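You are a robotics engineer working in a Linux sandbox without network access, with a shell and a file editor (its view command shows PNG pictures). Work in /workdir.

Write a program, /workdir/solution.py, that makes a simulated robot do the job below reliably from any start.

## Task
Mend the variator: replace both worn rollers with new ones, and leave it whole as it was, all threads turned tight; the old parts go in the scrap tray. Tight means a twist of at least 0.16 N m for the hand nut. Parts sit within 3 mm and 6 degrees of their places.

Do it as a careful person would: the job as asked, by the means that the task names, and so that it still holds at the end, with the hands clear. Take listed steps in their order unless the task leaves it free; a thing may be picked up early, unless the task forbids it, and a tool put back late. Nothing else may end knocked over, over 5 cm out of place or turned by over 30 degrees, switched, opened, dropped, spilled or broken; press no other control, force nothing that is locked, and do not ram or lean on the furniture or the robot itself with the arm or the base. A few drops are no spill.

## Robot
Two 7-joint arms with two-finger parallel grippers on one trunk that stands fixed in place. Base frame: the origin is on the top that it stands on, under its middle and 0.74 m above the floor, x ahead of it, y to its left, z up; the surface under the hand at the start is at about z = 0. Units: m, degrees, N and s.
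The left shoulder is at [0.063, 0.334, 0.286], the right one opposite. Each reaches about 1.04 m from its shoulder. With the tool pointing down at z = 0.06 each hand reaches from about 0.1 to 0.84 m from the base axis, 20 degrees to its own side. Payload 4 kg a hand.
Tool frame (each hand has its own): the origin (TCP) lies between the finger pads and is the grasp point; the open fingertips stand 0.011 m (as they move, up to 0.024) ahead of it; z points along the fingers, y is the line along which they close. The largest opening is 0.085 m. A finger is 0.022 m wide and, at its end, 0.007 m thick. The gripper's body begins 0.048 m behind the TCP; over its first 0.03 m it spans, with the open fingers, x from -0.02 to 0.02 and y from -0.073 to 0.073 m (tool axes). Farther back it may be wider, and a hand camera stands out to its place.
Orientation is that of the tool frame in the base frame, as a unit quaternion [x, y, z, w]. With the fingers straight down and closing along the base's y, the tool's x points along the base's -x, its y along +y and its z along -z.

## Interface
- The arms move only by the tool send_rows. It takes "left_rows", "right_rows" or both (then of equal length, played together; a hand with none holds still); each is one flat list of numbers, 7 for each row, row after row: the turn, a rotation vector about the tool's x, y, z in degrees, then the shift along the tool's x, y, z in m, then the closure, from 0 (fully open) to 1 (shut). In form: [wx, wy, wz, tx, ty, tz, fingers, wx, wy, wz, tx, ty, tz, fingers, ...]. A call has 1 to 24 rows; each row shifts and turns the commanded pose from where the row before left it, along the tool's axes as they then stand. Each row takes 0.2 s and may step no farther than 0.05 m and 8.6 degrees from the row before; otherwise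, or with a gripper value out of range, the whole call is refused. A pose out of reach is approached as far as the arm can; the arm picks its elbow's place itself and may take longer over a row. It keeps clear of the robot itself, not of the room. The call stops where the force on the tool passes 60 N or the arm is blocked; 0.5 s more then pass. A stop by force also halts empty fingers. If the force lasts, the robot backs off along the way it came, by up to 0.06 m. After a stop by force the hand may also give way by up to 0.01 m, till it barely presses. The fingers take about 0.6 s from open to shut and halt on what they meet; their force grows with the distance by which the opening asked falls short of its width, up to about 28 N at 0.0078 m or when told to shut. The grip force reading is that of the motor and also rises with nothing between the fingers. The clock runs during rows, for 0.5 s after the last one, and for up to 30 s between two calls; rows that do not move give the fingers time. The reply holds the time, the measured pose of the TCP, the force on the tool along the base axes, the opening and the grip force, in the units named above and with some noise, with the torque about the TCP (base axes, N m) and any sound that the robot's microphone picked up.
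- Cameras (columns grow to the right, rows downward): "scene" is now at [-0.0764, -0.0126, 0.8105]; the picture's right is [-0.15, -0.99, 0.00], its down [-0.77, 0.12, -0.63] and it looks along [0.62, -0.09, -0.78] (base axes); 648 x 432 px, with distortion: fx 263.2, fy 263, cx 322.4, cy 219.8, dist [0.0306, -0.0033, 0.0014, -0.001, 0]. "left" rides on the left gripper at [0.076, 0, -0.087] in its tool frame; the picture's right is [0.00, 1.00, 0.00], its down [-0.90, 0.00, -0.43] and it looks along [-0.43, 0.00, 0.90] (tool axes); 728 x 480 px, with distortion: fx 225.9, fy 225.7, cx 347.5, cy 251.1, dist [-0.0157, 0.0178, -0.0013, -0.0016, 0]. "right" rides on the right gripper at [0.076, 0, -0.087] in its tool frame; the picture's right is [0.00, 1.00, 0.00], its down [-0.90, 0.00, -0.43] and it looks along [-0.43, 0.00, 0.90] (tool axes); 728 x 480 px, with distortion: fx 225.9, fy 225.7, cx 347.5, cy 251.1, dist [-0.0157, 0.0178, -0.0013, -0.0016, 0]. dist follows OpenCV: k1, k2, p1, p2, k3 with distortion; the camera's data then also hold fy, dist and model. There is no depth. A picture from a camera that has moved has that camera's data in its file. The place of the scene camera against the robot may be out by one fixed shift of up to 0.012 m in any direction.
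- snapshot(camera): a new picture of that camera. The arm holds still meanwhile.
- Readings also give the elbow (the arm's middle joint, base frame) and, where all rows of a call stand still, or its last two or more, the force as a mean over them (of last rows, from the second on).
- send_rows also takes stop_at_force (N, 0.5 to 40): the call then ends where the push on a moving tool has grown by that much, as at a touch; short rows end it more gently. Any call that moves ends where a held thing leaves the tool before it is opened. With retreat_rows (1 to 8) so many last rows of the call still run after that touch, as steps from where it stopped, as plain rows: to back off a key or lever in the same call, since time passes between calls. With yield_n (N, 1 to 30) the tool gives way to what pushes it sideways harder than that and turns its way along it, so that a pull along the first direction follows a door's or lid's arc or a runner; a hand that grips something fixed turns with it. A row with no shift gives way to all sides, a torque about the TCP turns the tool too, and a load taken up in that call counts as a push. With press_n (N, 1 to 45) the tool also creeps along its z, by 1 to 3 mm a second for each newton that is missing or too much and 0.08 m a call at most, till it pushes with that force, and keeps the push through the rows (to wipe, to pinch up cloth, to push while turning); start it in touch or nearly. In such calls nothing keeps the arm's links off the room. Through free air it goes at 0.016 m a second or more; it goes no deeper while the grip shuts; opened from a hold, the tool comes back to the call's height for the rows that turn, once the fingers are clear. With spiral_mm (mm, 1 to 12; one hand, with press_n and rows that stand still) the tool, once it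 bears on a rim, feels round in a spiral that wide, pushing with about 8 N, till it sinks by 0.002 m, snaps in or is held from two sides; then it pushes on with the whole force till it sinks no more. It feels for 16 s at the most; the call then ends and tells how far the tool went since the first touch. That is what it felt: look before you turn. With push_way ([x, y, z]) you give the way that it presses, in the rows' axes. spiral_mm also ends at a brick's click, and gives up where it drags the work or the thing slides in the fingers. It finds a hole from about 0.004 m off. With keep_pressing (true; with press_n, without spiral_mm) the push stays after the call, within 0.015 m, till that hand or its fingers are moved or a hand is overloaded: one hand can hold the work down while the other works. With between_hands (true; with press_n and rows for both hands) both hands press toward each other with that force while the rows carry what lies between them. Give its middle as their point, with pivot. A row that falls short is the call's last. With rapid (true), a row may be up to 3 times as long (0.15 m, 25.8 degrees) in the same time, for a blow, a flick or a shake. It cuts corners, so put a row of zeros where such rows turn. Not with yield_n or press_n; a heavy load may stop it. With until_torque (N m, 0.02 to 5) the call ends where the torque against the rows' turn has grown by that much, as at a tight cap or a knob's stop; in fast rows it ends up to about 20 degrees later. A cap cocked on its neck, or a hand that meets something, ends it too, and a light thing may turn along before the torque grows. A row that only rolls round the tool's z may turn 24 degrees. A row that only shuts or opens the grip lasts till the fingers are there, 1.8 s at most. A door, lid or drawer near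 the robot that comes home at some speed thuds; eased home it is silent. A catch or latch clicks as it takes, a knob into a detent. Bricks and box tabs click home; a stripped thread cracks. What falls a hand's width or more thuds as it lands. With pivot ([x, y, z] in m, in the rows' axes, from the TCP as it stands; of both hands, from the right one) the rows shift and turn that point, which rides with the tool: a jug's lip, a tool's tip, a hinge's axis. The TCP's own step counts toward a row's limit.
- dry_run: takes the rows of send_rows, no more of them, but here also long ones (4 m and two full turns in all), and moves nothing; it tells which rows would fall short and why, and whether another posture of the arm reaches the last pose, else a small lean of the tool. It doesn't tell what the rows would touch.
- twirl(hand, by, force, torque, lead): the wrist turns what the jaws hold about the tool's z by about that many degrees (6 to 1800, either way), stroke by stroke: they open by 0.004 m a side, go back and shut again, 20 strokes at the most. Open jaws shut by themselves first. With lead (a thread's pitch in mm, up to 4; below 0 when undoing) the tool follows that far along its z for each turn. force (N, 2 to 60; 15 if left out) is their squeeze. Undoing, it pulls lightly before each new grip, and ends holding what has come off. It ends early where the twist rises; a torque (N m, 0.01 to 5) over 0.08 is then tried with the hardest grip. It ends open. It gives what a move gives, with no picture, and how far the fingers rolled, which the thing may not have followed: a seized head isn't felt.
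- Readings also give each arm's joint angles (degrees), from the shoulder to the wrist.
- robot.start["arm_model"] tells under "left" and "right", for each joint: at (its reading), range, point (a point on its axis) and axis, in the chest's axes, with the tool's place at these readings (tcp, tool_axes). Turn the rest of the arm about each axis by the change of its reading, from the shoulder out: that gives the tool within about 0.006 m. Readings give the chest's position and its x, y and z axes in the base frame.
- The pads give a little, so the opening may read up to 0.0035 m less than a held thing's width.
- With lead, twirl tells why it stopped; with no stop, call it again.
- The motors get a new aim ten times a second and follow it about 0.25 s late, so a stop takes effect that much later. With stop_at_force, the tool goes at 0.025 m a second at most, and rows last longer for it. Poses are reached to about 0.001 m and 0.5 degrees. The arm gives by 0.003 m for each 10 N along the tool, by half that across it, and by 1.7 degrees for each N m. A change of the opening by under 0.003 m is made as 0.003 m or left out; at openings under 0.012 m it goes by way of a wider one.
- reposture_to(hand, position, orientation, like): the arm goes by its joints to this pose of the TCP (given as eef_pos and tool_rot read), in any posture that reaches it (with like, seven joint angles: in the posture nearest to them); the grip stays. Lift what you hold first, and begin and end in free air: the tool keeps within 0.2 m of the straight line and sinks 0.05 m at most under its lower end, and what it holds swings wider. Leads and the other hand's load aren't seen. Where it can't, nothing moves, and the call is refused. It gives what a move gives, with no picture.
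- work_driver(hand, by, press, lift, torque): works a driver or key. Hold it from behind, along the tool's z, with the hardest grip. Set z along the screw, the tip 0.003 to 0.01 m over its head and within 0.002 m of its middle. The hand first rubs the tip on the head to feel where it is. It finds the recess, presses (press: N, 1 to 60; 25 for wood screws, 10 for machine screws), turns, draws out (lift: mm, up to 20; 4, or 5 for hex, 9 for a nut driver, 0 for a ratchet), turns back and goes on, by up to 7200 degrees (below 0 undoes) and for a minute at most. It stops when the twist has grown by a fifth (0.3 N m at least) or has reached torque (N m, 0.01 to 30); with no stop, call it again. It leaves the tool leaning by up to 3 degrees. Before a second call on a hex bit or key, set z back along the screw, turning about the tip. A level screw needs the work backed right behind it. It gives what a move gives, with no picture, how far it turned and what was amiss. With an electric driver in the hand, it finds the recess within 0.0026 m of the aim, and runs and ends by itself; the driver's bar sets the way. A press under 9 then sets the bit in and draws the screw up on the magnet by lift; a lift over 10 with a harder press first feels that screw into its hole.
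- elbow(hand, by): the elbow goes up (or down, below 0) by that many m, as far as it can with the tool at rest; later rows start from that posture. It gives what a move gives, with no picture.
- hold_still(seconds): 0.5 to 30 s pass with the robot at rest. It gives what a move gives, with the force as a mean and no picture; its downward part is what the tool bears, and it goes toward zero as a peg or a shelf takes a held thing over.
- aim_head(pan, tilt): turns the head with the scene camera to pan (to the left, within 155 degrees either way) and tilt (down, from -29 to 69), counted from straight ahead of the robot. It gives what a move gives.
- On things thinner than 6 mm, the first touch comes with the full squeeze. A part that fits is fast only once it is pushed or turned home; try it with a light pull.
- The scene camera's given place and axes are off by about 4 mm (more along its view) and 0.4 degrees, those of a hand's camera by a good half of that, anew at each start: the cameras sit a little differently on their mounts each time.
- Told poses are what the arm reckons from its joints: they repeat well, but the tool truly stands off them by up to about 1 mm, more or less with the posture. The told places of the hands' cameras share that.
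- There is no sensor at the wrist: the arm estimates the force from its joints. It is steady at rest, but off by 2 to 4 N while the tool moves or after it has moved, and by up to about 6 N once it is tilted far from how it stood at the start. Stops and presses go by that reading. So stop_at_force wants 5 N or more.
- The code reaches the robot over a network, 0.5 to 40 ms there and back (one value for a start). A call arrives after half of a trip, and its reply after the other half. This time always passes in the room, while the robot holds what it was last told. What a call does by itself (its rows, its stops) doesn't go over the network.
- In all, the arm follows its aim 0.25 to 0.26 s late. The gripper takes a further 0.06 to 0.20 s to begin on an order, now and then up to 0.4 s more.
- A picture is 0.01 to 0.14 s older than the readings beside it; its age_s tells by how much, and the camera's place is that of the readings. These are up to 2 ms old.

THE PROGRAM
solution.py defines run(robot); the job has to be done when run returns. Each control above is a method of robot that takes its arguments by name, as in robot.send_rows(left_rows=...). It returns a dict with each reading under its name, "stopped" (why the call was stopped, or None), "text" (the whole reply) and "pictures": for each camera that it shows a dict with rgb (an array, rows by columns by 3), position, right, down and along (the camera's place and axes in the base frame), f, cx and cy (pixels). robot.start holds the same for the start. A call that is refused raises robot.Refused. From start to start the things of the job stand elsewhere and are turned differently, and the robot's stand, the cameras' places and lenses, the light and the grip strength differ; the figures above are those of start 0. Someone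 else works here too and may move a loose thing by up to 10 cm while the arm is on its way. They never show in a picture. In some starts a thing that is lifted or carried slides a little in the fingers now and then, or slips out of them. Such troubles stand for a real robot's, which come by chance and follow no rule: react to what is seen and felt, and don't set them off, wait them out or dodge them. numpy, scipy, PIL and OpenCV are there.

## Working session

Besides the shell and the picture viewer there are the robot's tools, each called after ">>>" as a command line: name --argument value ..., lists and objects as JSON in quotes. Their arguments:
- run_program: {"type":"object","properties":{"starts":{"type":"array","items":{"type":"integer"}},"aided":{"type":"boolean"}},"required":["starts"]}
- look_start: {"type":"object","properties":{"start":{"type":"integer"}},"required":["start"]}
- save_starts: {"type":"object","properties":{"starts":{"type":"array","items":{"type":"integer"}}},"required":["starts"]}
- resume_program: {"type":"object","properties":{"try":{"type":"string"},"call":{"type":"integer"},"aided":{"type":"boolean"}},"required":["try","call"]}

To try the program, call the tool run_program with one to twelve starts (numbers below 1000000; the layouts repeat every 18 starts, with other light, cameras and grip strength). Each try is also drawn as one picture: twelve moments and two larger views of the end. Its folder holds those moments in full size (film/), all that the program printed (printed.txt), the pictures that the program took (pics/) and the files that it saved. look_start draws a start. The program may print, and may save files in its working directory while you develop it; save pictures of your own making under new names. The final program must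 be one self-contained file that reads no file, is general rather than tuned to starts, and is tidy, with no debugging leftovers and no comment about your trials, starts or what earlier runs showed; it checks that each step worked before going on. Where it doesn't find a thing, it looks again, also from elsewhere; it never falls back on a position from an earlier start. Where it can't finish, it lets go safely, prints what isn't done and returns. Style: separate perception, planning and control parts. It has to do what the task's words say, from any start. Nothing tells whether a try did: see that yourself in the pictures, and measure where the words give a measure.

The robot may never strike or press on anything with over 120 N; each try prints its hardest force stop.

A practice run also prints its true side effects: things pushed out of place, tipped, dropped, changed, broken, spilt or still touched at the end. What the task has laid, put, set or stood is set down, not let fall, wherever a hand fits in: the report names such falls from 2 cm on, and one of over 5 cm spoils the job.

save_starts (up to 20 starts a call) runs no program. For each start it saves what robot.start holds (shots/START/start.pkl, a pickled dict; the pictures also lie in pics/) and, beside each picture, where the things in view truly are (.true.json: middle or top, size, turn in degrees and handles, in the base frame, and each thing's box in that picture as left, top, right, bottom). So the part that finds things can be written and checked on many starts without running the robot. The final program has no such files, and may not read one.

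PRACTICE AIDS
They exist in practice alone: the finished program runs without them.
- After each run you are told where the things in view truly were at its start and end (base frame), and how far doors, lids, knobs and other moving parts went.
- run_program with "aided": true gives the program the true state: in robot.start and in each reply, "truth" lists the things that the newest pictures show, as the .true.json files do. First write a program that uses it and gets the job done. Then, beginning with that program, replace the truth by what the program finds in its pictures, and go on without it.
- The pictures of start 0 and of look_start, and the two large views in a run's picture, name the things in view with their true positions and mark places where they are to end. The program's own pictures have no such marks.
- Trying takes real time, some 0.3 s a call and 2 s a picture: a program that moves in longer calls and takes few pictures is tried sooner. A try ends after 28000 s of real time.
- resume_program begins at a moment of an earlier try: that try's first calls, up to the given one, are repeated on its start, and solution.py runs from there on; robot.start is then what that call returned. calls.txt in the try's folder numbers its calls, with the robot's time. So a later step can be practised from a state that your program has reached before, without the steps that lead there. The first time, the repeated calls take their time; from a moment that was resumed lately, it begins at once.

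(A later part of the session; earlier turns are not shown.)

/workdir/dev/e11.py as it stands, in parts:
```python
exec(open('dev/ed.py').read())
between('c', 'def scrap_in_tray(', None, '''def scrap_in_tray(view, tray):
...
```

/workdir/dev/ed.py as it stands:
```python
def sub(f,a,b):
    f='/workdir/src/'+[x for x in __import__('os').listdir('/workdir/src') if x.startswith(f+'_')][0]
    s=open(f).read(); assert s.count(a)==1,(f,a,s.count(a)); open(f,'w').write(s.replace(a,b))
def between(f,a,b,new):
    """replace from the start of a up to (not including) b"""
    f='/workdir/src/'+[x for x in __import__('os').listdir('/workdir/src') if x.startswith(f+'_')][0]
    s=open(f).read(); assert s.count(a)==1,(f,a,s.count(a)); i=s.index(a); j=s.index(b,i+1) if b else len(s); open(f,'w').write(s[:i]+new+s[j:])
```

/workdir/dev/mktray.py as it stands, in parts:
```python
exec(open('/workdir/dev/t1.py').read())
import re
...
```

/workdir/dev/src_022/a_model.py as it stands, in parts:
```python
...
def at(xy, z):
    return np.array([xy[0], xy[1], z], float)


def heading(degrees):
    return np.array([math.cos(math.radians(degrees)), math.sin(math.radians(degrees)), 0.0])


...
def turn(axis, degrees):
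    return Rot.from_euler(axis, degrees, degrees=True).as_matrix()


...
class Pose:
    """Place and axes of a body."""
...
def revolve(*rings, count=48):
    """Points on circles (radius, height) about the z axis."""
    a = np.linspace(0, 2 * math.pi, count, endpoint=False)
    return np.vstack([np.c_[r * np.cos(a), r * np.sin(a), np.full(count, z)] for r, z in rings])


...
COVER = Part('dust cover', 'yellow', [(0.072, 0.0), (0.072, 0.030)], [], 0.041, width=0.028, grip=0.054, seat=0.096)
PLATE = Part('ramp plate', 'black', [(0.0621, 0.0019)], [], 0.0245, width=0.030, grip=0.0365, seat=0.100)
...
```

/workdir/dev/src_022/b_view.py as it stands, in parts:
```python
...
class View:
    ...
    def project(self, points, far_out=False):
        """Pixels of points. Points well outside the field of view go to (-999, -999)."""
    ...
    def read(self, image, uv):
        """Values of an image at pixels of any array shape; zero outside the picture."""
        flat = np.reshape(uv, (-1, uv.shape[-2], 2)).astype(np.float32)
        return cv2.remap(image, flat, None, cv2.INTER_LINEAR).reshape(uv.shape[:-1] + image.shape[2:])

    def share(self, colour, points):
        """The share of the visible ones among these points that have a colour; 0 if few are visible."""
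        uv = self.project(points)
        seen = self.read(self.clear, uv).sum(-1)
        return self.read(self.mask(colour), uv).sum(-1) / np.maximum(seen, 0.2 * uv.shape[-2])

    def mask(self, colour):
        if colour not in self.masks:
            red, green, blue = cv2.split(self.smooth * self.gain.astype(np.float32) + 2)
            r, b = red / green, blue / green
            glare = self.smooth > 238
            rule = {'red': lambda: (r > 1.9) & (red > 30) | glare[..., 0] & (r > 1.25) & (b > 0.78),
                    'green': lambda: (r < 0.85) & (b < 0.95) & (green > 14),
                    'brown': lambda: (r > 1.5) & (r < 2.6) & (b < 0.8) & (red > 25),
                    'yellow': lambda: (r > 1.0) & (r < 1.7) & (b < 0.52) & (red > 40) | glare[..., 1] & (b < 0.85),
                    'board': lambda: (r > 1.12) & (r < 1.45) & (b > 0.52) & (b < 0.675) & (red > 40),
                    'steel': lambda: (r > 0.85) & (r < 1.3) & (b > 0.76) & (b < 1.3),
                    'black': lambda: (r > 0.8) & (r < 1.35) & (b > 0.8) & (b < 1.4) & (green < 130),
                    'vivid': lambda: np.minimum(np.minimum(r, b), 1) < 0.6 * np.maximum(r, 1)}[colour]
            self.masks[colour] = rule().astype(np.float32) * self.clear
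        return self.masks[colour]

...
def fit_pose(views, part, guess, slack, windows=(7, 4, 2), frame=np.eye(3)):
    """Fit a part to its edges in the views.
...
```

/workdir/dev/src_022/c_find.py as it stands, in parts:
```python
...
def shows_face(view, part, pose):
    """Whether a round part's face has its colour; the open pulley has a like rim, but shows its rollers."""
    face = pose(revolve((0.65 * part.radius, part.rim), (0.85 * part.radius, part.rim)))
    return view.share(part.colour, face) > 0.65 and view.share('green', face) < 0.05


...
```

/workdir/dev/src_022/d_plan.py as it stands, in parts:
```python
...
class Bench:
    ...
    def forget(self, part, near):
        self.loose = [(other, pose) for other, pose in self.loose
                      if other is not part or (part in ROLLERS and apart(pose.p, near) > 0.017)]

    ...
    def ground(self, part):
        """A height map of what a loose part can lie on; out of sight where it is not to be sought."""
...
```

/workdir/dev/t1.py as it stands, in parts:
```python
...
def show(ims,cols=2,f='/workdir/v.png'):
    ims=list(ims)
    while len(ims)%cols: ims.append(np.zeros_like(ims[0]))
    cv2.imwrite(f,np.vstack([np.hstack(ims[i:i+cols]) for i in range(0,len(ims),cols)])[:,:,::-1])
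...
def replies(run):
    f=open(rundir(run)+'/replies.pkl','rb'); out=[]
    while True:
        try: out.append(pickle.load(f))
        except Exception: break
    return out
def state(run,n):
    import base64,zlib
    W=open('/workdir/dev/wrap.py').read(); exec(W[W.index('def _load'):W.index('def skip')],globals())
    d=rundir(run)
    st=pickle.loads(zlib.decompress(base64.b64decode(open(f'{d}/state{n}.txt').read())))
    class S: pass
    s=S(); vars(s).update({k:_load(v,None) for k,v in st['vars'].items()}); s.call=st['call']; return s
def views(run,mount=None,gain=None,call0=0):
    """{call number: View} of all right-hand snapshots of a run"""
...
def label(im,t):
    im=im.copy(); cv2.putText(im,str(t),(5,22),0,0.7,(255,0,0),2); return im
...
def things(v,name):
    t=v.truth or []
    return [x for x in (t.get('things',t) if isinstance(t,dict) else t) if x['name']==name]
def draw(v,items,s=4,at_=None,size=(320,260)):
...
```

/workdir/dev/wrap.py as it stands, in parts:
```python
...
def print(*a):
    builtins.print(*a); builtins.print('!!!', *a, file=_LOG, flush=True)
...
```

View /workdir/v.png

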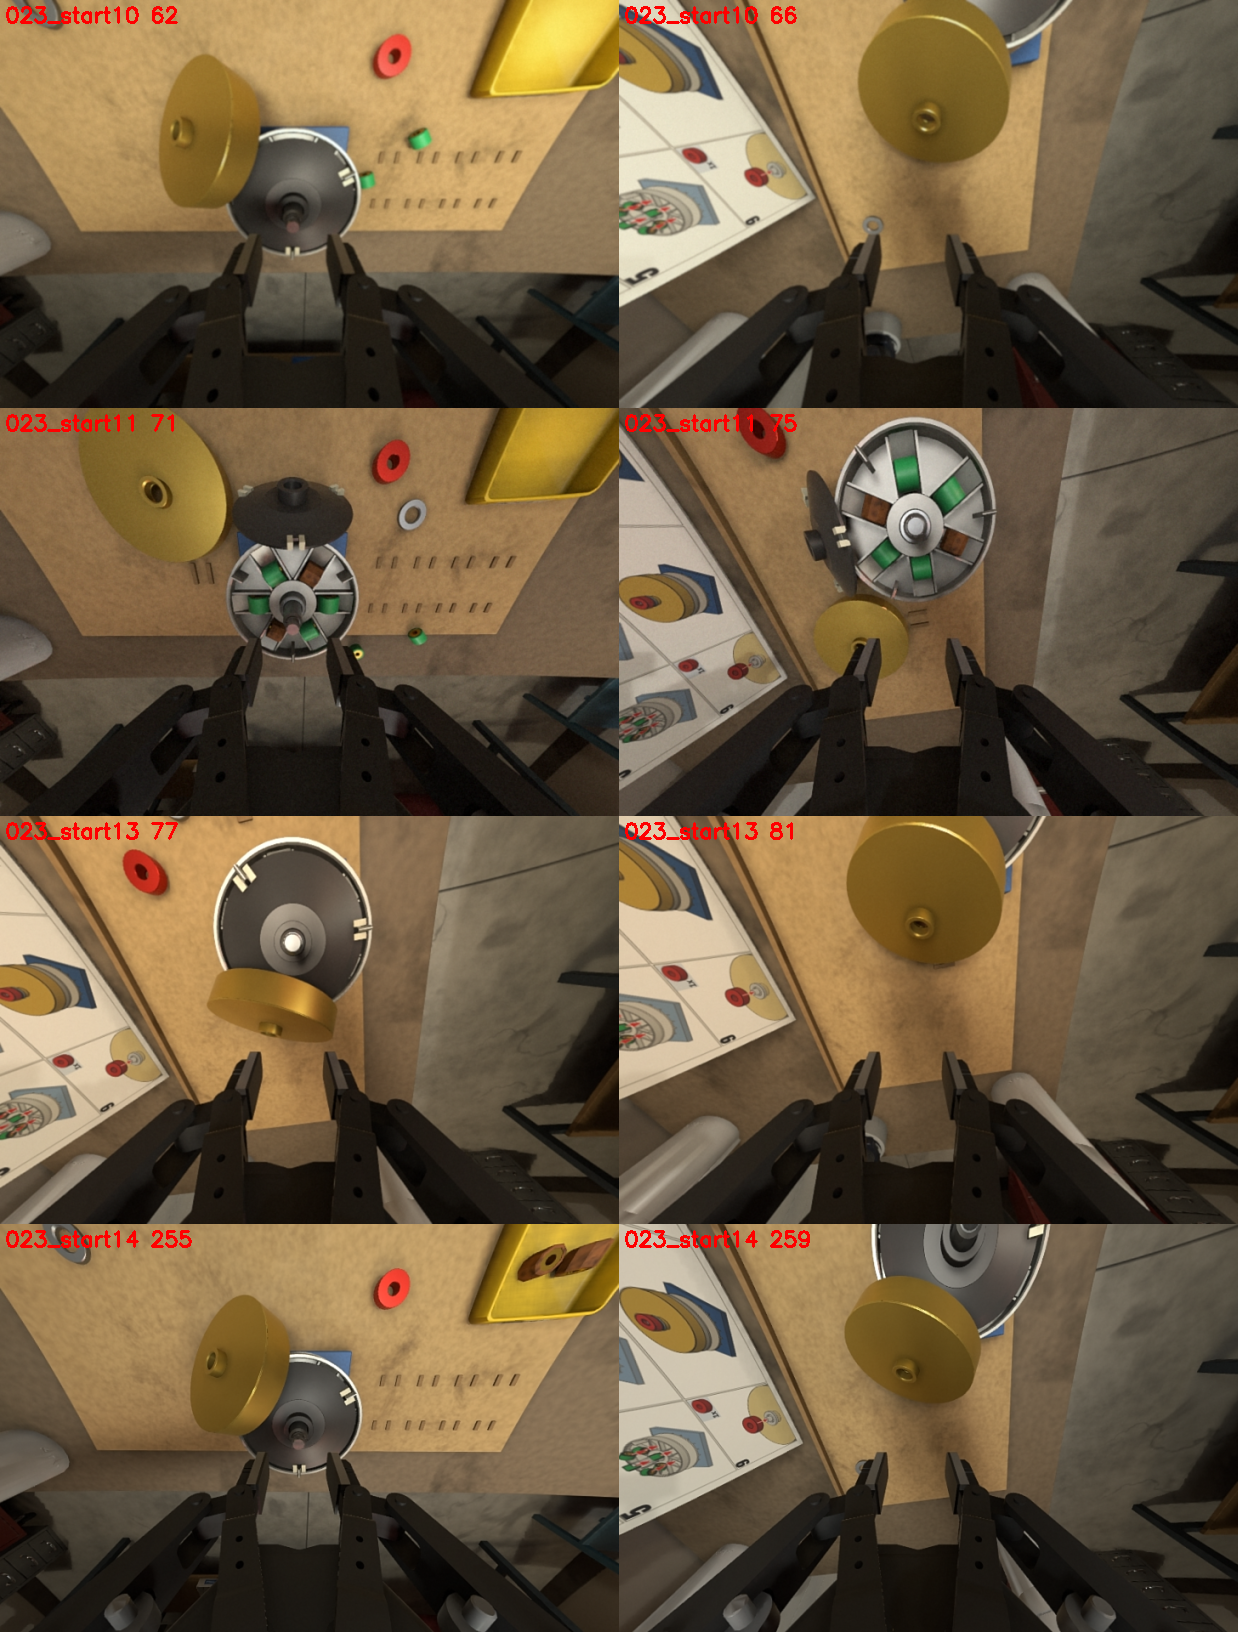

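```bash
cd /workdir; cat > dev/q1.py <<'EOF'
exec(open('/workdir/dev/t1.py').read())
R=replies('023_start16')
for n in (227,233): print(R[n][2]['text'][:700]); print()
V=views('023_start16'); V2=views('023_start12')
ims=[label(V[225].rgb,225),label(V[231].rgb,231),label(V2[76].rgb,'12/76'),label(V2[78].rgb,'12/78')]
show(ims)
EOF
python dev/q1.py; sed -n 418,440p runs/023_start16/log.txt | cut -c1-170
```

```text
clock: 377.1
left_eef_pos: [0.4794, 0.1499, 0.4199]
left_tool_rot: [0.001, 1.0, 0.0, 0.0]
left_ft_force: [1.1, 0.5, -0.6]
left_torque: [-0.04, 0.16, -0.03]
left_finger_gap: 0.0852
left_grip_force: 0.1
left_joint angles: [21.9, 20.3, -1.8, 60.7, 0.6, 98.9, 156.5]
left_elbow: [0.197, 0.28, 0.6801]
right_eef_pos: [0.5734, -0.124, 0.0397]
right_tool_rot: [0.793, 0.609, -0.001, 0.001]
right_ft_force: [1.3, 1.0, 0.5]
right_torque: [-0.35, 0.27, -0.03]
right_finger_gap: 0.0501
right_grip_force: 0.1
right_joint angles: [18.8, 49.7, -5.3, 82.3, 5.5, 48.3, 49.0]
right_elbow: [0.3651, -0.2322, 0.5581]
right joints allow a turn about the tool's z of: [270.0, -160.0]
chest position: [0.0001, -0.0, 0.2859

clock: 383.6
left_eef_pos: [0.4794, 0.1498, 0.4199]
left_tool_rot: [0.001, 1.0, 0.0, 0.0]
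left_ft_force: [1.2, 0.5, -0.6]
left_torque: [-0.05, 0.16, -0.03]
left_finger_gap: 0.0852
left_grip_force: 0.0
left_joint angles: [21.9, 20.3, -1.8, 60.7, 0.6, 98.9, 156.5]
left_elbow: [0.197, 0.2799, 0.68]
right_eef_pos: [0.5775, -0.1192, 0.0394]
right_tool_rot: [0.924, 0.383, 0.0, 0.003]
right_ft_force: [1.0, 2.1, -0.4]
right_torque: [-0.36, 0.06, -0.08]
right_finger_gap: 0.0501
right_grip_force: 0.0
right_joint angles: [23.2, 50.0, 1.8, 81.3, -1.5, 48.7, 23.9]
right_elbow: [0.3579, -0.208, 0.5561]
right joints allow a turn about the tool's z of: [240.0, -190.0]
chest position: [0.0001, -0.0, 0.2859]


    pick hand nut <[572.3, -123.9, 9.0] ax[-0.0, 0.0] sp0.0> G(T<[570.9, -118.7, 35.4] y-75.0 l-14.0> cost=115)
236 388.2 send 11  [570.4, -118.1, 79.9] y-74.9 g50.1 F[-2.6, 1.3, -3.2] Tz-0.02 j-6,63  
237 snap 
      T sliding pulley [519, -231, 89] yaw 1.0 tilt 0
      T variator roller [501, -264, 94] yaw -119.0 tilt 11
      T dust cover [520, -230, 116] yaw 2.0 tilt 0
      T clamp washer [520, -231, 140] yaw 2.0 tilt 0
    pick hand nut <[572.7, -124.3, 9.0] ax[0.0, -0.0] sp0.0> G(T<[571.3, -119.1, 35.5] y-75.0 l-14.0> cost=115)
238 389.2 send 1  [570.7, -119.1, 58.0] y-74.9 g50.1 F[-2.2, 0.4, -0.9] Tz0.09 j-6,62  
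239 390.7 send 5 stop_=6.0 [571.2, -118.9, 35.0] y-74.9 g50.1 F[-2.2, 0.7, -0.4] Tz0.09 j-5,61  
240 392.3 send 1  [571.4, -118.8, 35.1] y-74.9 g35.7 F[-2.3, 0.6, 0.0] Tz0.07 j-5,61  
    lay hand nut T<[591.2, -99.9, 35.1] y-75.0 l-13.9>
241 393.5 send 3  [591.5, -98.9, 54.8] y-74.9 g35.7 F[-1.1, 0.6, -1.2] Tz-0.1 j-6,62  
242 395.2 send 5 stop_=6.0 [590.9, -99.4, 37.6] y-75.0 g35.7 F[-2.5, 0.8, 0.5] Tz0.07 j-6,62  stopped in row 5 (right hand): the force on the tool changed by as muc
243 396.2 send 1  [590.9, -99.4, 37.5] y-74.9 g50.4 F[-2.3, 0.9, -0.1] Tz0.06 j-6,62  
244 397.1 send 2  [591.2, -99.8, 67.2] y-74.9 g50.1 F[-1.6, 1.2, 0.4] Tz-0.12 j-6,63  
    pick hand nut <[592.4, -104.9, 9.0] ax[0.0, -0.0] sp-0.1> G(T<[592.4, -104.9, 33.5] y-90.0 l0.0> cost=0)
245 398.7 send 5  [592.3, -105.5, 79.1] y-89.8 g50.1 F[-0.3, 2.1, -1.2] Tz-0.04 j-11,60  
246 snap 
      T hand nut [592, -103, 18] yaw -1.0 tilt 0
    pick hand nut <[591.3, -104.5, 9.0] ax[-0.0, -0.0] sp-0.0> G(T<[591.3, -104.5, 33.5] y-90.0 l0.0> cost=0)
247 399.5 send 1  [591.9, -104.3, 55.7] y-89.8 g50.1 F[-0.8, 2.9, -1.1] Tz0.1 j-11,60  
248 401.0 send 5 stop_=6.0 [590.6, -104.0, 33.0] y-90.4 g50.1 F[-1.0, 1.9, -1.5] Tz-0.07 j-10,59  
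```

View /workdir/v.png

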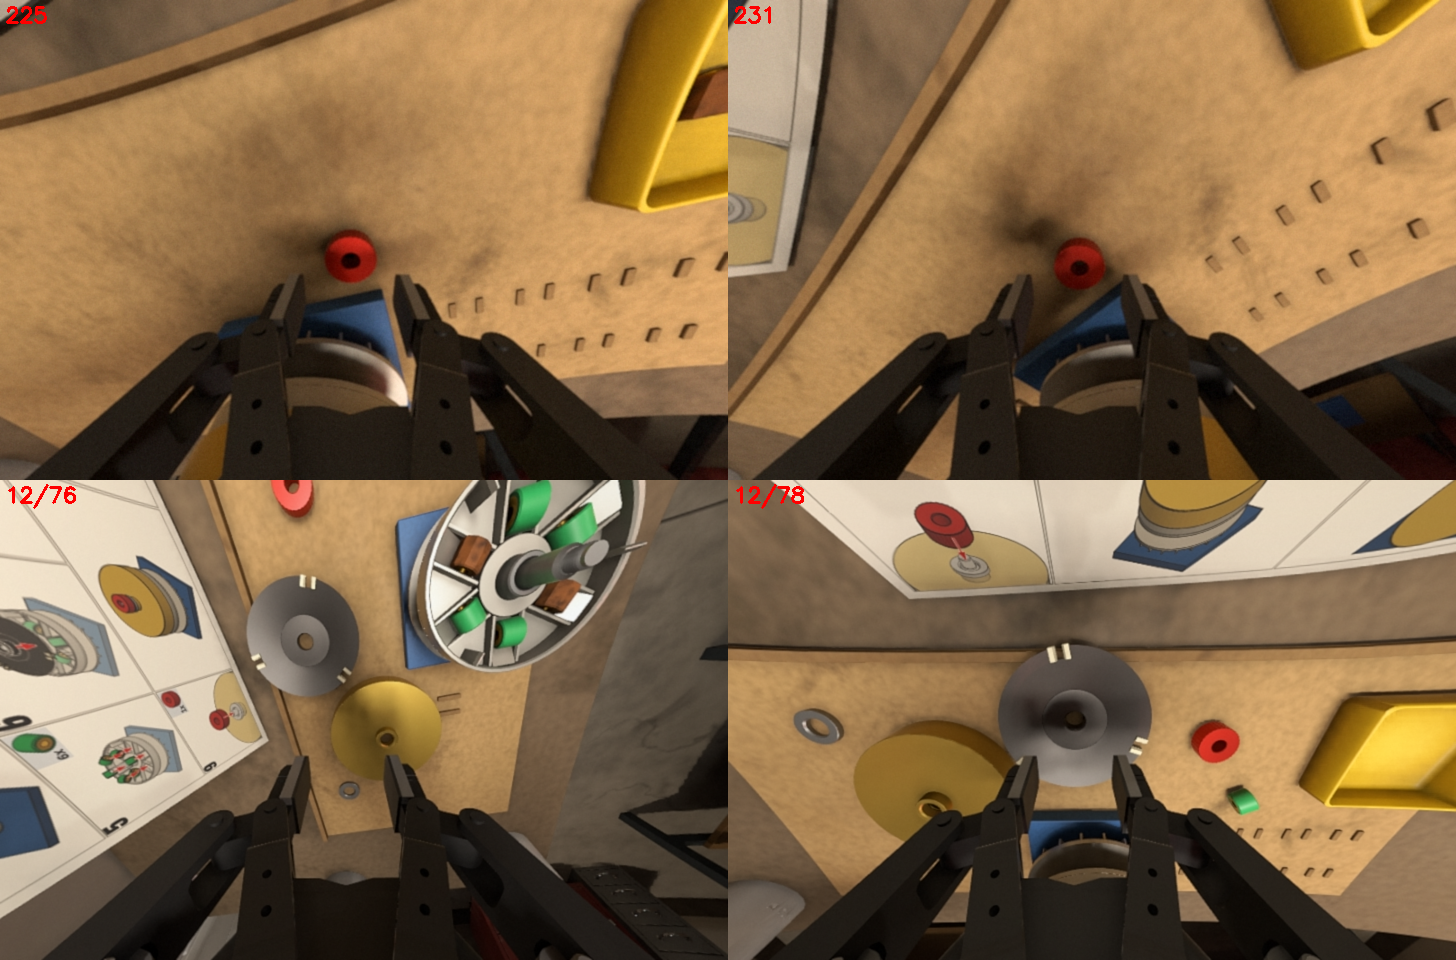

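```bash
cd /workdir; cat > dev/lean.py <<'EOF'
exec(open('/workdir/dev/t1.py').read())
import time
def fit_leaning(view, part, ground, centre):
    face = revolve(*((share * part.radius, part.rim) for share in (0.5, 0.75, 0.95)), count=16)
    underside = np.vstack([revolve((part.radius, 0), count=24), face])
    guesses = []
    for way, tilt in itertools.product(range(0, 360, 12), range(15, 70, 10)):
        axes = turn('z', way) @ turn('y', tilt)
        for out in np.arange(0.03, 0.13, 0.012):
            pose = Pose(at(centre, 0) + out * heading(way), axes)
            pose.p[2] = (ground(pose(underside)) - pose(underside)[:, 2]).max()
            sight = view.camera.p - pose((0,0,part.rim))
            size = max(sight @ pose.axis, 0) / np.linalg.norm(sight) ** 3
            guesses.append(((2 * view.share(part.colour, pose(face)) - 1) * size, pose))
    guesses.sort(key=lambda g: -g[0])
    return [(g[1],)+fit_pose([view], part, g[1], [0.01, 0.01, 0.01, 10, 10, 10], (16, 11, 7, 4, 3, 2)) for g in guesses[:5] if g[0] > 0]
if __name__=='__main__':
  ims=[]
  for run,n,step,part in (('023_start10',62,3,COVER),('023_start11',71,4,PLATE),('023_start13',73,3,COVER),('023_start14',255,8,COVER)):
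    V=views(run); s=state(run,step); b=s.bench; b.stack=[p for p in b.stack if p is not part]; b.forget(part,(0,0))
    g=b.ground(part).under
    for k in sorted(k for k in V if k>=n)[:9]:
        v=V[k]; t=things(v,part.name); t0=time.time()
        fits=fit_leaning(v,part,g,b.centre); dt=time.time()-t0
        if not t or not fits: print(run,k,'truth',bool(t),'fits',len(fits)); continue
        mid={COVER:0.0205,PLATE:0.012}[part]
        best=max(fits,key=lambda f:f[2])
        print(run,k,'%.1fs'%dt,'true',np.array(t[0]['centre'])*1000,t[0]['tilt'],'|',' '.join('%.2f/%.0fmm/%.0f'%(q,1000*np.linalg.norm(p((0,0,mid))-t[0]['centre']),p.tilt) for _,p,q in fits), shows_face(v,part,best[1]))
        if part is PLATE: ims.append(label(cv2.resize(draw(v,[(part,best[0],(255,0,0)),(part,best[1],(0,255,0))],s=2),None,fx=0.35,fy=0.35,interpolation=cv2.INTER_AREA),k))
  show(ims,cols=3)
EOF
python dev/lean.py
```

```text
023_start10 62 0.2s true [ 421. -170.   74.] 44 | 0.99/2mm/44 0.99/2mm/44 0.99/2mm/44 1.00/2mm/44 0.46/5mm/50 True
023_start10 64 0.2s true [ 421. -170.   74.] 44 | 0.24/75mm/40 0.14/74mm/41 0.42/66mm/48 0.16/77mm/40 0.10/91mm/31 False
023_start10 66 0.1s true [ 421. -170.   74.] 44 | 0.00/123mm/65 0.00/93mm/15 0.00/81mm/25 0.00/97mm/25 0.00/83mm/35 True
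023_start10 68 0.1s true [ 421. -170.   74.] 44 | 0.89/2mm/45 0.91/2mm/45 0.89/2mm/45 0.90/2mm/45 0.89/2mm/45 True
023_start10 70 0.1s true [ 421. -170.   74.] 44 | 0.95/3mm/45 0.95/3mm/45 0.95/3mm/45 0.96/3mm/45 0.96/3mm/45 True
023_start10 73 0.2s true [ 421. -170.   74.] 44 | 0.00/77mm/45 0.48/38mm/46 0.17/72mm/44 0.68/6mm/50 0.35/59mm/48 True
023_start10 75 0.2s true [ 421. -170.   74.] 44 | 0.96/2mm/45 0.98/2mm/45 0.96/2mm/45 0.95/2mm/45 0.95/2mm/45 True
023_start10 78 0.2s true [ 421. -170.   74.] 44 | 0.89/2mm/44 0.89/2mm/44 0.89/2mm/44 0.91/2mm/44 0.90/2mm/44 True
023_start10 80 0.2s true [ 421. -170.   74.] 44 | 0.95/2mm/44 0.96/2mm/44 0.94/2mm/44 0.97/2mm/44 0.95/2mm/44 True
023_start11 71 0.2s true [ 521. -129.   68.] 57 | 0.27/97mm/21 0.29/92mm/21 0.25/90mm/36 0.29/92mm/57 0.30/85mm/34 False
023_start11 73 0.2s true [ 521. -129.   68.] 57 | 0.44/132mm/55 0.59/111mm/44 0.26/103mm/52 0.28/111mm/64 0.55/111mm/43 False
023_start11 75 0.2s true [ 521. -129.   68.] 57 | 0.28/103mm/58 0.38/120mm/48 0.29/160mm/60 0.28/109mm/54 0.34/104mm/59 False
023_start11 77 0.2s true [ 521. -129.   68.] 57 | 0.47/107mm/39 0.23/114mm/57 0.60/112mm/22 0.43/130mm/52 0.36/106mm/58 False
023_start11 79 0.2s true [ 521. -129.   68.] 57 | 0.14/89mm/44 0.27/84mm/52 0.33/63mm/61 0.72/98mm/31 0.18/32mm/65 False
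023_start11 81 0.1s true [ 521. -129.   68.] 57 | 0.27/73mm/70 0.36/121mm/49 0.36/96mm/64 0.44/96mm/64 0.22/89mm/44 False
023_start11 83 0.1s true [ 521. -129.   68.] 57 | 0.21/39mm/66 0.24/61mm/62 0.19/74mm/15 0.32/16mm/71 0.26/34mm/62 True
023_start11 86 0.2s true [ 521. -129.   68.] 57 | 0.37/100mm/61 0.27/130mm/20 0.32/51mm/56 0.35/33mm/56 0.28/40mm/68 False
023_start11 88 0.2s true [ 521. -129.   68.] 57 | 0.69/120mm/55 0.68/128mm/35 0.54/111mm/40 0.27/125mm/12 0.29/124mm/20 False
023_start13 73 0.2s true [ 393. -192.   78.] 52 | 0.30/60mm/50 0.29/54mm/47 0.98/2mm/52 0.30/52mm/44 0.31/54mm/46 True
023_start13 75 0.2s true [ 393. -192.   78.] 52 | 0.19/58mm/33 0.28/50mm/45 0.17/64mm/31 0.17/59mm/33 0.27/45mm/45 True
023_start13 77 0.2s true [ 393. -192.   78.] 52 | 0.28/54mm/48 0.28/56mm/48 0.23/58mm/38 0.27/57mm/47 0.33/36mm/50 True
023_start13 79 0.2s true [ 393. -192.   78.] 52 | 0.15/62mm/34 0.18/60mm/33 0.20/42mm/35 0.28/52mm/45 0.13/49mm/30 True
023_start13 81 0.1s true [ 393. -192.   78.] 52 | 0.00/123mm/65 0.00/106mm/55 0.00/105mm/65 0.00/110mm/55 0.00/73mm/25 True
023_start13 83 0.1s true [ 393. -192.   78.] 52 | 0.92/2mm/52 0.92/2mm/52 0.92/2mm/52 0.92/2mm/53 0.93/2mm/53 True
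023_start13 85 0.1s true [ 393. -192.   78.] 52 | 0.89/2mm/52 0.34/28mm/49 0.92/2mm/53 0.21/51mm/41 0.19/50mm/41 True
023_start13 88 0.2s true [ 393. -192.   78.] 52 | 0.88/2mm/53 0.16/47mm/61 0.14/65mm/34 0.38/51mm/50 0.12/64mm/34 True
023_start13 90 0.2s true [ 393. -192.   78.] 52 | 0.92/2mm/53 0.90/2mm/53 0.90/2mm/53 0.90/2mm/53 0.92/2mm/53 True
023_start14 255 0.2s true [ 443. -177.   77.] 50 | 1.00/2mm/50 1.00/2mm/50 0.31/52mm/44 1.00/2mm/50 0.02/64mm/38 True
023_start14 257 0.2s true [ 443. -177.   77.] 50 | 0.18/56mm/45 0.10/69mm/32 0.19/46mm/42 0.12/90mm/21 0.11/68mm/26 False
023_start14 259 0.1s true [ 443. -177.   77.] 50 | 0.00/127mm/65 0.31/25mm/45 0.11/116mm/53 1.00/1mm/50 0.99/1mm/50 True
023_start14 261 0.1s true [ 443. -177.   77.] 50 | 0.96/1mm/50 0.95/1mm/50 0.95/2mm/50 0.94/1mm/50 0.95/2mm/50 True
023_start14 263 0.1s true [ 443. -177.   77.] 50 | 1.00/2mm/50 0.98/2mm/50 0.58/12mm/50 1.00/2mm/50 0.99/2mm/50 True
023_start14 266 0.1s true [ 443. -177.   77.] 50 | 0.23/44mm/49 0.41/49mm/49 0.24/53mm/48 0.33/53mm/61 0.36/33mm/51 False
023_start14 268 0.1s true [ 443. -177.   77.] 50 | 0.98/2mm/50 0.98/2mm/50 0.99/2mm/50 0.98/2mm/50 0.98/2mm/50 True
023_start14 270 0.1s true [ 443. -177.   77.] 50 | 0.33/3mm/49 0.33/3mm/51 0.00/13mm/55 0.30/10mm/56 0.31/5mm/55 True
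023_start14 272 0.1s true [ 443. -177.   77.] 50 | 0.94/2mm/50 0.95/2mm/50 0.19/27mm/43 0.93/2mm/50 0.34/14mm/63 True
```

View /workdir/v.png

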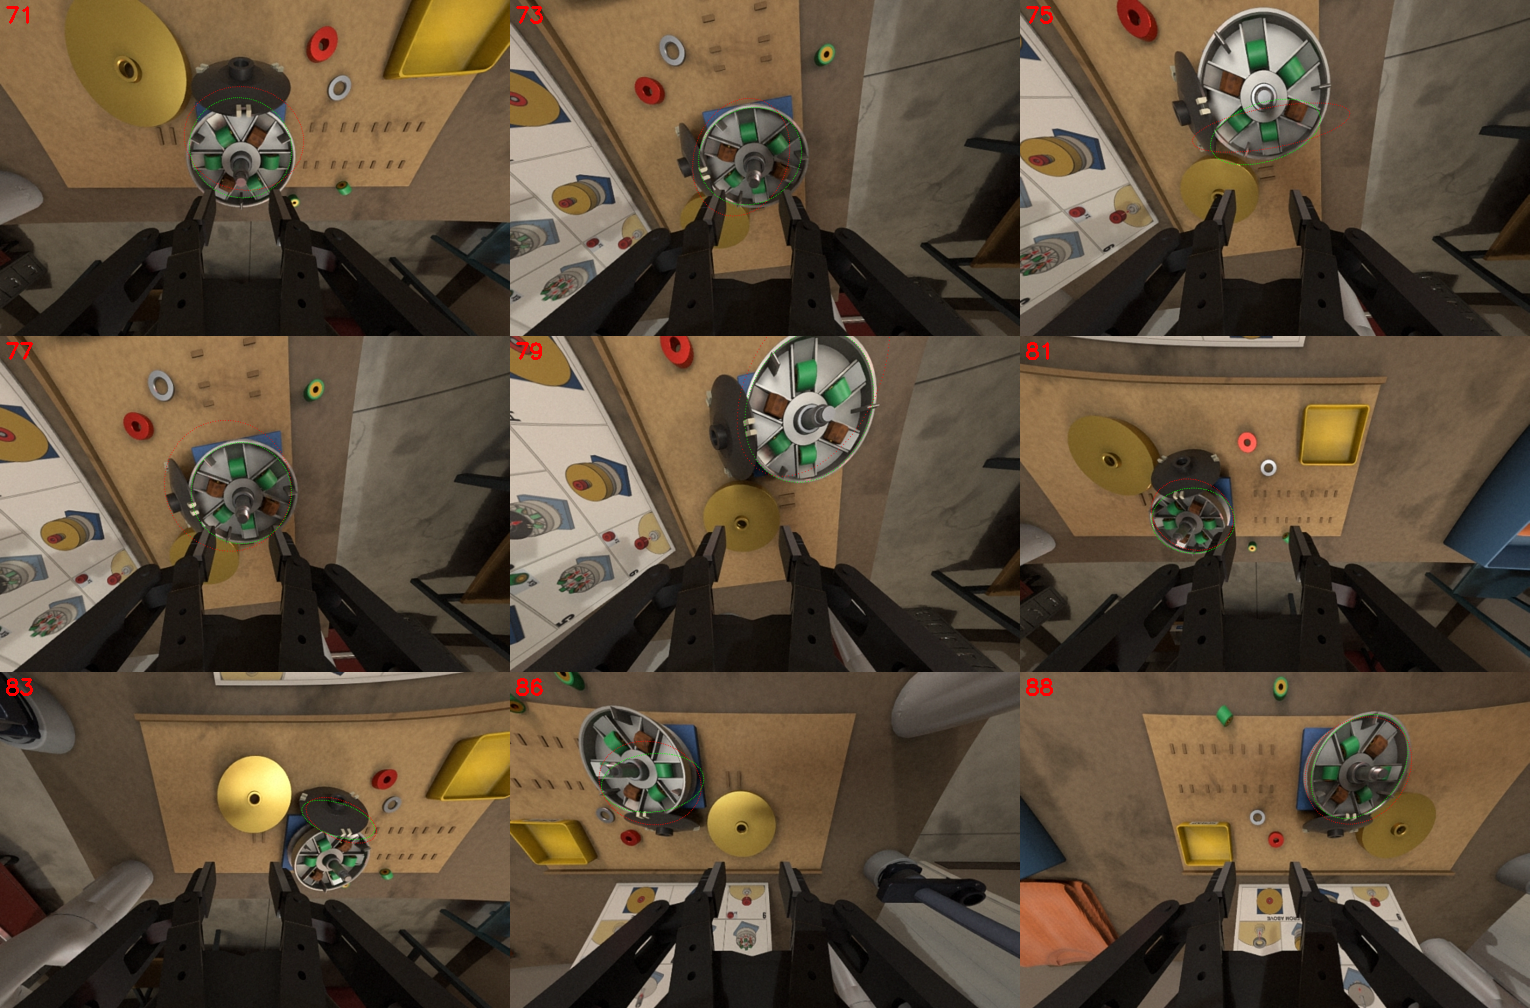

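```bash
cd /workdir; cat > dev/q1.py <<'EOF'
exec(open('/workdir/dev/t1.py').read())
V=views('023_start11'); ims=[]
pose=Pose(np.array([0.521,-0.129,0.068]),turn('z',90)@turn('y',57)); pose.p=pose((0,0,-0.012))
for k in (71,79,81,83):
    v=V[k]; im=draw(v,[(PLATE,pose,(0,255,0))],s=3,at_=pose.p,size=(300,200)); 
    face=pose(revolve((0.03,0.012),(0.045,0.008),(0.055,0.003),count=12))
    c=v.read(v.smooth,v.project(face))*v.gain+2
    print(k,'r',np.percentile(c[:,0]/c[:,1],[5,50,95]),'b',np.percentile(c[:,2]/c[:,1],[5,50,95]),'g',np.percentile(c[:,1],[5,50,95]))
    v.rgb=np.dstack([v.mask('black')*255]*3).astype(np.uint8)
    ims+= [im,draw(v,[(PLATE,pose,(0,255,0))],s=3,at_=pose.p,size=(300,200))]
show([cv2.resize(i,None,fx=0.6,fy=0.6) for i in ims],cols=4)
EOF
python dev/q1.py
```

```text
71 r [1.04 1.13 1.26] b [0.67 0.79 0.87] g [41.57 45.49 59.87]
79 r [1.02 1.16 1.25] b [0.65 0.76 0.85] g [39.86 45.74 67.12]
81 r [1.09 1.14 1.25] b [0.68 0.79 0.86] g [34.06 40.18 52.56]
83 r [1.07 1.15 1.25] b [0.67 0.8  0.87] g [37.11 44.05 73.56]
```

View /workdir/v.png

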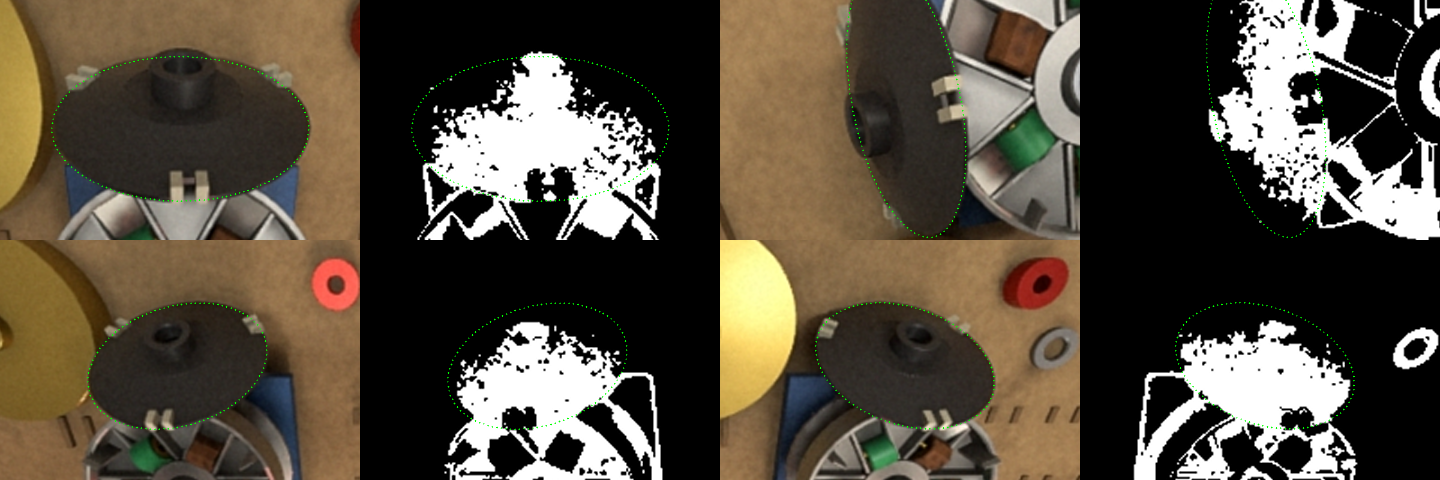

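```bash
cd /workdir; python - <<'EOF'
exec(open('dev/ed.py').read())
sub('b',"""                    'black': lambda: (r > 0.8) & (r < 1.35) & (b > 0.8) & (b < 1.4) & (green < 130),
""","""                    'black': lambda: (r > 0.8) & (r < 1.35) & (b < 1.4) & ((b > 0.8) & (green < 130) | (b > 0.62) & dark),
""")
sub('b',"""            glare = self.smooth > 238
""","""            glare, dark = self.smooth > 238, green < 0.45 * np.percentile(green[::8, ::8], 80)
""")
s=open('dev/lean.py').read().replace("(2 * view.share(part.colour, pose(face)) - 1) * size","(view.share(part.colour, pose(face)) - 0.75) * size")
open('dev/lean.py','w').write(s)
EOF
python dev/lean.py; cat dev/fbench.py | head -50
```

```text
023_start10 62 0.2s true [ 421. -170.   74.] 44 | 0.99/2mm/44 0.99/2mm/44 0.39/4mm/51 1.00/2mm/44 0.99/2mm/44 True
023_start10 64 0.2s true [ 421. -170.   74.] 44 | 0.24/75mm/40 0.14/74mm/41 0.81/2mm/44 0.23/49mm/58 0.42/66mm/48 False
023_start10 66 0.1s true [ 421. -170.   74.] 44 | 0.00/103mm/45 0.00/87mm/55 0.20/5mm/81 0.94/1mm/44 0.00/77mm/55 True
023_start10 68 0.2s true [ 421. -170.   74.] 44 | 0.91/2mm/45 0.89/2mm/45 0.89/2mm/45 0.88/2mm/45 0.90/2mm/45 True
023_start10 70 0.1s true [ 421. -170.   74.] 44 | 0.95/3mm/45 0.95/2mm/44 0.96/2mm/44 0.95/3mm/45 0.42/35mm/43 True
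023_start10 73 0.2s true [ 421. -170.   74.] 44 | 0.66/6mm/50 0.68/6mm/50 0.48/38mm/46 0.17/72mm/44 0.00/77mm/45 True
023_start10 75 0.2s true [ 421. -170.   74.] 44 | 0.98/2mm/45 0.95/2mm/45 0.96/2mm/45 0.95/2mm/45 0.97/2mm/45 True
023_start10 78 0.2s true [ 421. -170.   74.] 44 | 0.89/2mm/44 0.89/2mm/44 0.92/2mm/44 0.20/22mm/52 0.91/2mm/44 True
023_start10 80 0.2s true [ 421. -170.   74.] 44 | 0.95/2mm/44 0.96/2mm/44 0.95/2mm/44 0.96/2mm/44 0.31/4mm/77 True
023_start11 71 0.2s true [ 521. -129.   68.] 57 | 0.59/1mm/55 0.60/1mm/55 0.35/7mm/60 0.47/4mm/58 0.29/15mm/46 True
023_start11 73 0.1s true [ 521. -129.   68.] 57 | 0.34/102mm/48 0.40/112mm/42 0.49/38mm/65 True
023_start11 75 0.1s true [ 521. -129.   68.] 57 | 0.35/24mm/68 True
023_start11 77 0.1s true [ 521. -129.   68.] 57 | 0.31/125mm/41 0.53/38mm/65 True
023_start11 79 0.1s true [ 521. -129.   68.] 57 | 0.63/1mm/55 0.63/1mm/55 0.67/1mm/55 0.31/16mm/45 0.64/1mm/56 True
023_start11 81 0.1s true [ 521. -129.   68.] 57 | 0.78/1mm/56 0.38/61mm/31 0.32/59mm/29 0.77/2mm/56 0.74/3mm/57 True
023_start11 83 0.1s true [ 521. -129.   68.] 57 | 0.75/1mm/57 0.70/1mm/57 0.73/1mm/57 0.75/1mm/57 0.70/2mm/57 True
023_start11 86 truth True fits 0
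023_start11 88 0.1s true [ 521. -129.   68.] 57 | 0.36/38mm/61 0.50/24mm/71 True
023_start13 73 0.2s true [ 393. -192.   78.] 52 | 0.98/2mm/52 0.97/2mm/52 0.98/2mm/52 0.97/2mm/52 0.13/52mm/50 True
023_start13 75 0.1s true [ 393. -192.   78.] 52 | 0.19/58mm/33 0.17/59mm/33 0.28/50mm/45 0.89/5mm/53 0.67/37mm/52 True
023_start13 77 0.2s true [ 393. -192.   78.] 52 | 0.99/2mm/53 0.33/36mm/50 0.34/42mm/50 0.99/2mm/52 0.99/2mm/52 True
023_start13 79 0.1s true [ 393. -192.   78.] 52 | 0.15/62mm/34 0.17/63mm/34 0.28/52mm/45 0.85/4mm/53 0.69/35mm/52 True
023_start13 81 0.1s true [ 393. -192.   78.] 52 | 0.00/123mm/65 0.00/106mm/55 0.00/105mm/65 0.00/127mm/65 0.00/67mm/45 True
023_start13 83 0.1s true [ 393. -192.   78.] 52 | 0.92/2mm/52 0.92/2mm/53 0.90/2mm/53 0.92/2mm/52 0.93/2mm/53 True
023_start13 85 0.2s true [ 393. -192.   78.] 52 | 0.92/2mm/53 0.89/2mm/52 0.34/28mm/49 0.92/2mm/52 0.89/3mm/53 True
023_start13 88 0.1s true [ 393. -192.   78.] 52 | 0.16/47mm/61 0.88/2mm/53 0.11/62mm/34 True
023_start13 90 0.1s true [ 393. -192.   78.] 52 | 0.90/2mm/53 0.90/2mm/53 0.92/2mm/53 0.90/2mm/53 0.92/2mm/53 True
023_start14 255 0.1s true [ 443. -177.   77.] 50 | 1.00/2mm/50 1.00/2mm/50 1.00/2mm/50 1.00/2mm/50 1.00/2mm/50 True
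023_start14 257 0.1s true [ 443. -177.   77.] 50 | 0.18/56mm/45 0.10/69mm/32 0.54/54mm/50 0.75/3mm/52 True
023_start14 259 0.1s true [ 443. -177.   77.] 50 | 1.00/1mm/50 0.99/1mm/50 0.31/25mm/45 1.00/2mm/50 0.12/21mm/55 True
023_start14 261 0.2s true [ 443. -177.   77.] 50 | 0.95/1mm/50 0.96/1mm/50 0.94/1mm/50 0.95/2mm/50 0.94/1mm/50 True
023_start14 263 0.1s true [ 443. -177.   77.] 50 | 0.98/2mm/50 1.00/2mm/50 1.00/2mm/50 1.00/2mm/50 0.98/2mm/50 True
023_start14 266 0.1s true [ 443. -177.   77.] 50 | 0.41/49mm/49 0.76/2mm/51 0.73/5mm/54 0.24/52mm/50 0.43/28mm/53 True
023_start14 268 0.1s true [ 443. -177.   77.] 50 | 0.98/2mm/50 0.99/2mm/50 0.98/2mm/50 0.98/2mm/50 0.98/2mm/50 True
023_start14 270 0.1s true [ 443. -177.   77.] 50 | 0.33/3mm/49 0.33/3mm/51 0.00/13mm/55 0.30/10mm/56 0.31/5mm/55 True
023_start14 272 0.2s true [ 443. -177.   77.] 50 | 0.94/2mm/50 0.95/2mm/50 0.34/14mm/63 0.95/2mm/50 0.28/13mm/64 True
"""flat parts: wide search in the views of step 5-6, with the part's true place hidden or not"""
exec(open('/workdir/dev/t1.py').read())
import collections,time
res=collections.defaultdict(lambda:collections.Counter()); bad=[]
for run in sys.argv[1:]:
    V=views(run); s5=state(run,5); s6=state(run,6); b=s6.bench
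    ks=[k for k in V if s5.call<k<s6.call+25 and V[k].gap>0.025][:5]
    for part in (PLATE,COVER,WASHER,NUT):
        true=b.known(part)[0]
        for k in ks:
            for hide in (0,1):
                v=V[k]; v.adjust(s6.mount,s6.gain)
                if hide: v.hide(true(part.outline),4)
                u=v.project(true.p); vis=(not hide) and v.read(v.clear,v.project(true(part.outline))).mean()>0.7
                got=find_loose(v,part,b.ground(part).under,v.camera.p,0.3)
                r='none' if not got else 'right' if apart(got[0].p,true.p)<0.006 else 'WRONG'
                res[part.name,'visible' if vis else 'hidden'][r]+=1
                if got:
                    face=got[0](revolve((0.62*part.radius,part.rim+(0.006 if part is PLATE else 0)),(0.85*part.radius,part.rim)))
                    bad.append((r,part.name,run,k,P(got[0]),round(float(v.share(part.colour,face)),2)))
for k,c in sorted(res.items()): print(k,dict(c))
for x in bad:
    if x[0]=='WRONG' or x[-1]<0.9: print(*x)
```

```bash
cd /workdir; grep -nE "pick|lay |!!!|T dust|hold|stop_" runs/023_start10/log.txt | sed -n '/slipped/,$p' | cut -c1-190 | tail -40
```

```text
91:!!! Trying again: the dust cover slipped out of the fingers.
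99:      T dust cover [421, -170, 74] yaw 8.0 tilt 44
127:    pick dust cover <[433.0, -175.9, 59.4] ax[-34.1, 21.2] sp9.2> G(T<[410.3, -159.0, 109.5] y-90.0 l-7.0> cost=107)
153:    pick dust cover <[433.1, -176.1, 59.3] ax[-34.3, 21.1] sp9.3> G(T<[410.2, -159.2, 109.3] y-90.0 l-7.0> cost=107)
158:    pick dust cover <[433.1, -175.8, 59.7] ax[-33.9, 20.7] sp9.3> G(T<[410.6, -159.3, 110.0] y-90.0 l-7.0> cost=107)
160:94 201.4 send 5 stop_=6.0 [410.8, -158.7, 119.7] y-90.3 g42.0 F[-1.3, 0.3, 1.5] Tz0.0 j-2,52  stopped in row 5 (right hand): the force on the tool changed by as muc
161:!!! Trying again: the fingers did not get hold of the dust cover.
164:    pick dust cover <[433.1, -175.8, 59.7] ax[-33.9, 20.7] sp9.3> G(T<[409.4, -159.8, 109.8] y-60.0 l-7.0> cost=108)
167:      T dust cover [424, -171, 74] yaw 9.0 tilt 45
190:    pick dust cover <[435.8, -177.3, 59.8] ax[-34.4, 21.6] sp9.6> G(T<[411.6, -160.6, 109.4] y-60.0 l-7.0> cost=108)
216:    pick dust cover <[435.8, -176.6, 59.5] ax[-34.4, 21.3] sp9.4> G(T<[411.7, -160.1, 109.2] y-60.0 l-7.0> cost=108)
242:    pick dust cover <[435.8, -176.7, 59.7] ax[-34.4, 21.4] sp9.4> G(T<[411.7, -160.2, 109.4] y-60.0 l-7.0> cost=108)
246:141 278.1 send 5 stop_=6.0 [412.0, -159.0, 116.0] y-60.1 g42.0 F[-1.3, 0.0, -0.2] Tz0.28 j8,86  stopped in row 5 (right hand): the force on the tool changed by as muc
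247:!!! Trying again: the fingers did not get hold of the dust cover.
250:    pick dust cover <[435.8, -176.7, 59.7] ax[-34.4, 21.4] sp9.4> G(T<[410.4, -163.8, 109.7] y-150.0 l7.0> cost=110)
253:      T dust cover [426, -170, 75] yaw 9.0 tilt 45
267:    pick dust cover <[435.5, -176.9, 58.3] ax[-33.7, 22.2] sp9.5> G(T<[410.6, -163.4, 108.4] y-150.0 l7.0> cost=110)
283:    pick dust cover <[436.5, -176.6, 59.2] ax[-33.9, 22.2] sp9.6> G(T<[411.4, -163.1, 109.2] y-150.0 l7.0> cost=110)
299:    pick dust cover <[436.7, -176.6, 59.5] ax[-34.0, 22.2] sp9.6> G(T<[411.5, -163.2, 109.5] y-150.0 l7.0> cost=110)
302:170 317.2 send 5 stop_=6.0 [411.8, -162.2, 122.7] y-149.9 g42.0 F[-1.3, 1.2, -0.2] Tz0.04 j53,46  stopped in row 4 (right hand): the force on the tool changed by as muc
303:!!! Trying again: the fingers did not get hold of the dust cover.
306:    pick dust cover <[436.7, -176.6, 59.5] ax[-34.0, 22.2] sp9.6> G(T<[411.9, -160.6, 109.1] y-30.0 l-7.0> cost=110)
309:      T dust cover [427, -173, 75] yaw 9.0 tilt 46
323:    pick dust cover <[425.2, -181.3, 41.8] ax[-33.3, 22.1] sp9.3> G(T<[400.9, -165.4, 91.7] y-30.0 l-7.0> cost=110)
339:    pick dust cover <[436.4, -180.6, 58.2] ax[-34.8, 21.8] sp9.9> G(T<[411.1, -164.8, 107.4] y-30.0 l-7.0> cost=110)
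355:    pick dust cover <[436.0, -180.8, 57.4] ax[-34.6, 21.8] sp9.8> G(T<[410.7, -165.0, 106.8] y-30.0 l-7.0> cost=110)
358:199 357.2 send 5 stop_=6.0 [410.7, -164.5, 106.8] y-30.1 g42.0 F[0.1, 0.1, 1.2] Tz0.25 j16,124  
360:    lay dust cover None
361:    lay dust cover T<[410.7, -165.0, 130.5] y-30.0 l-7.0>
363:202 361.5 send 5 stop_=6.0 [410.7, -164.5, 128.2] y-30.1 g27.6 F[-1.1, -0.5, -1.2] Tz0.21 j17,123  
368:!!! Could not take the dust cover off: there is no room for the dust cover. Not done: take the dust cover off; take the ramp plate off; put the worn rollers in the scrap tray; fit the ne
```

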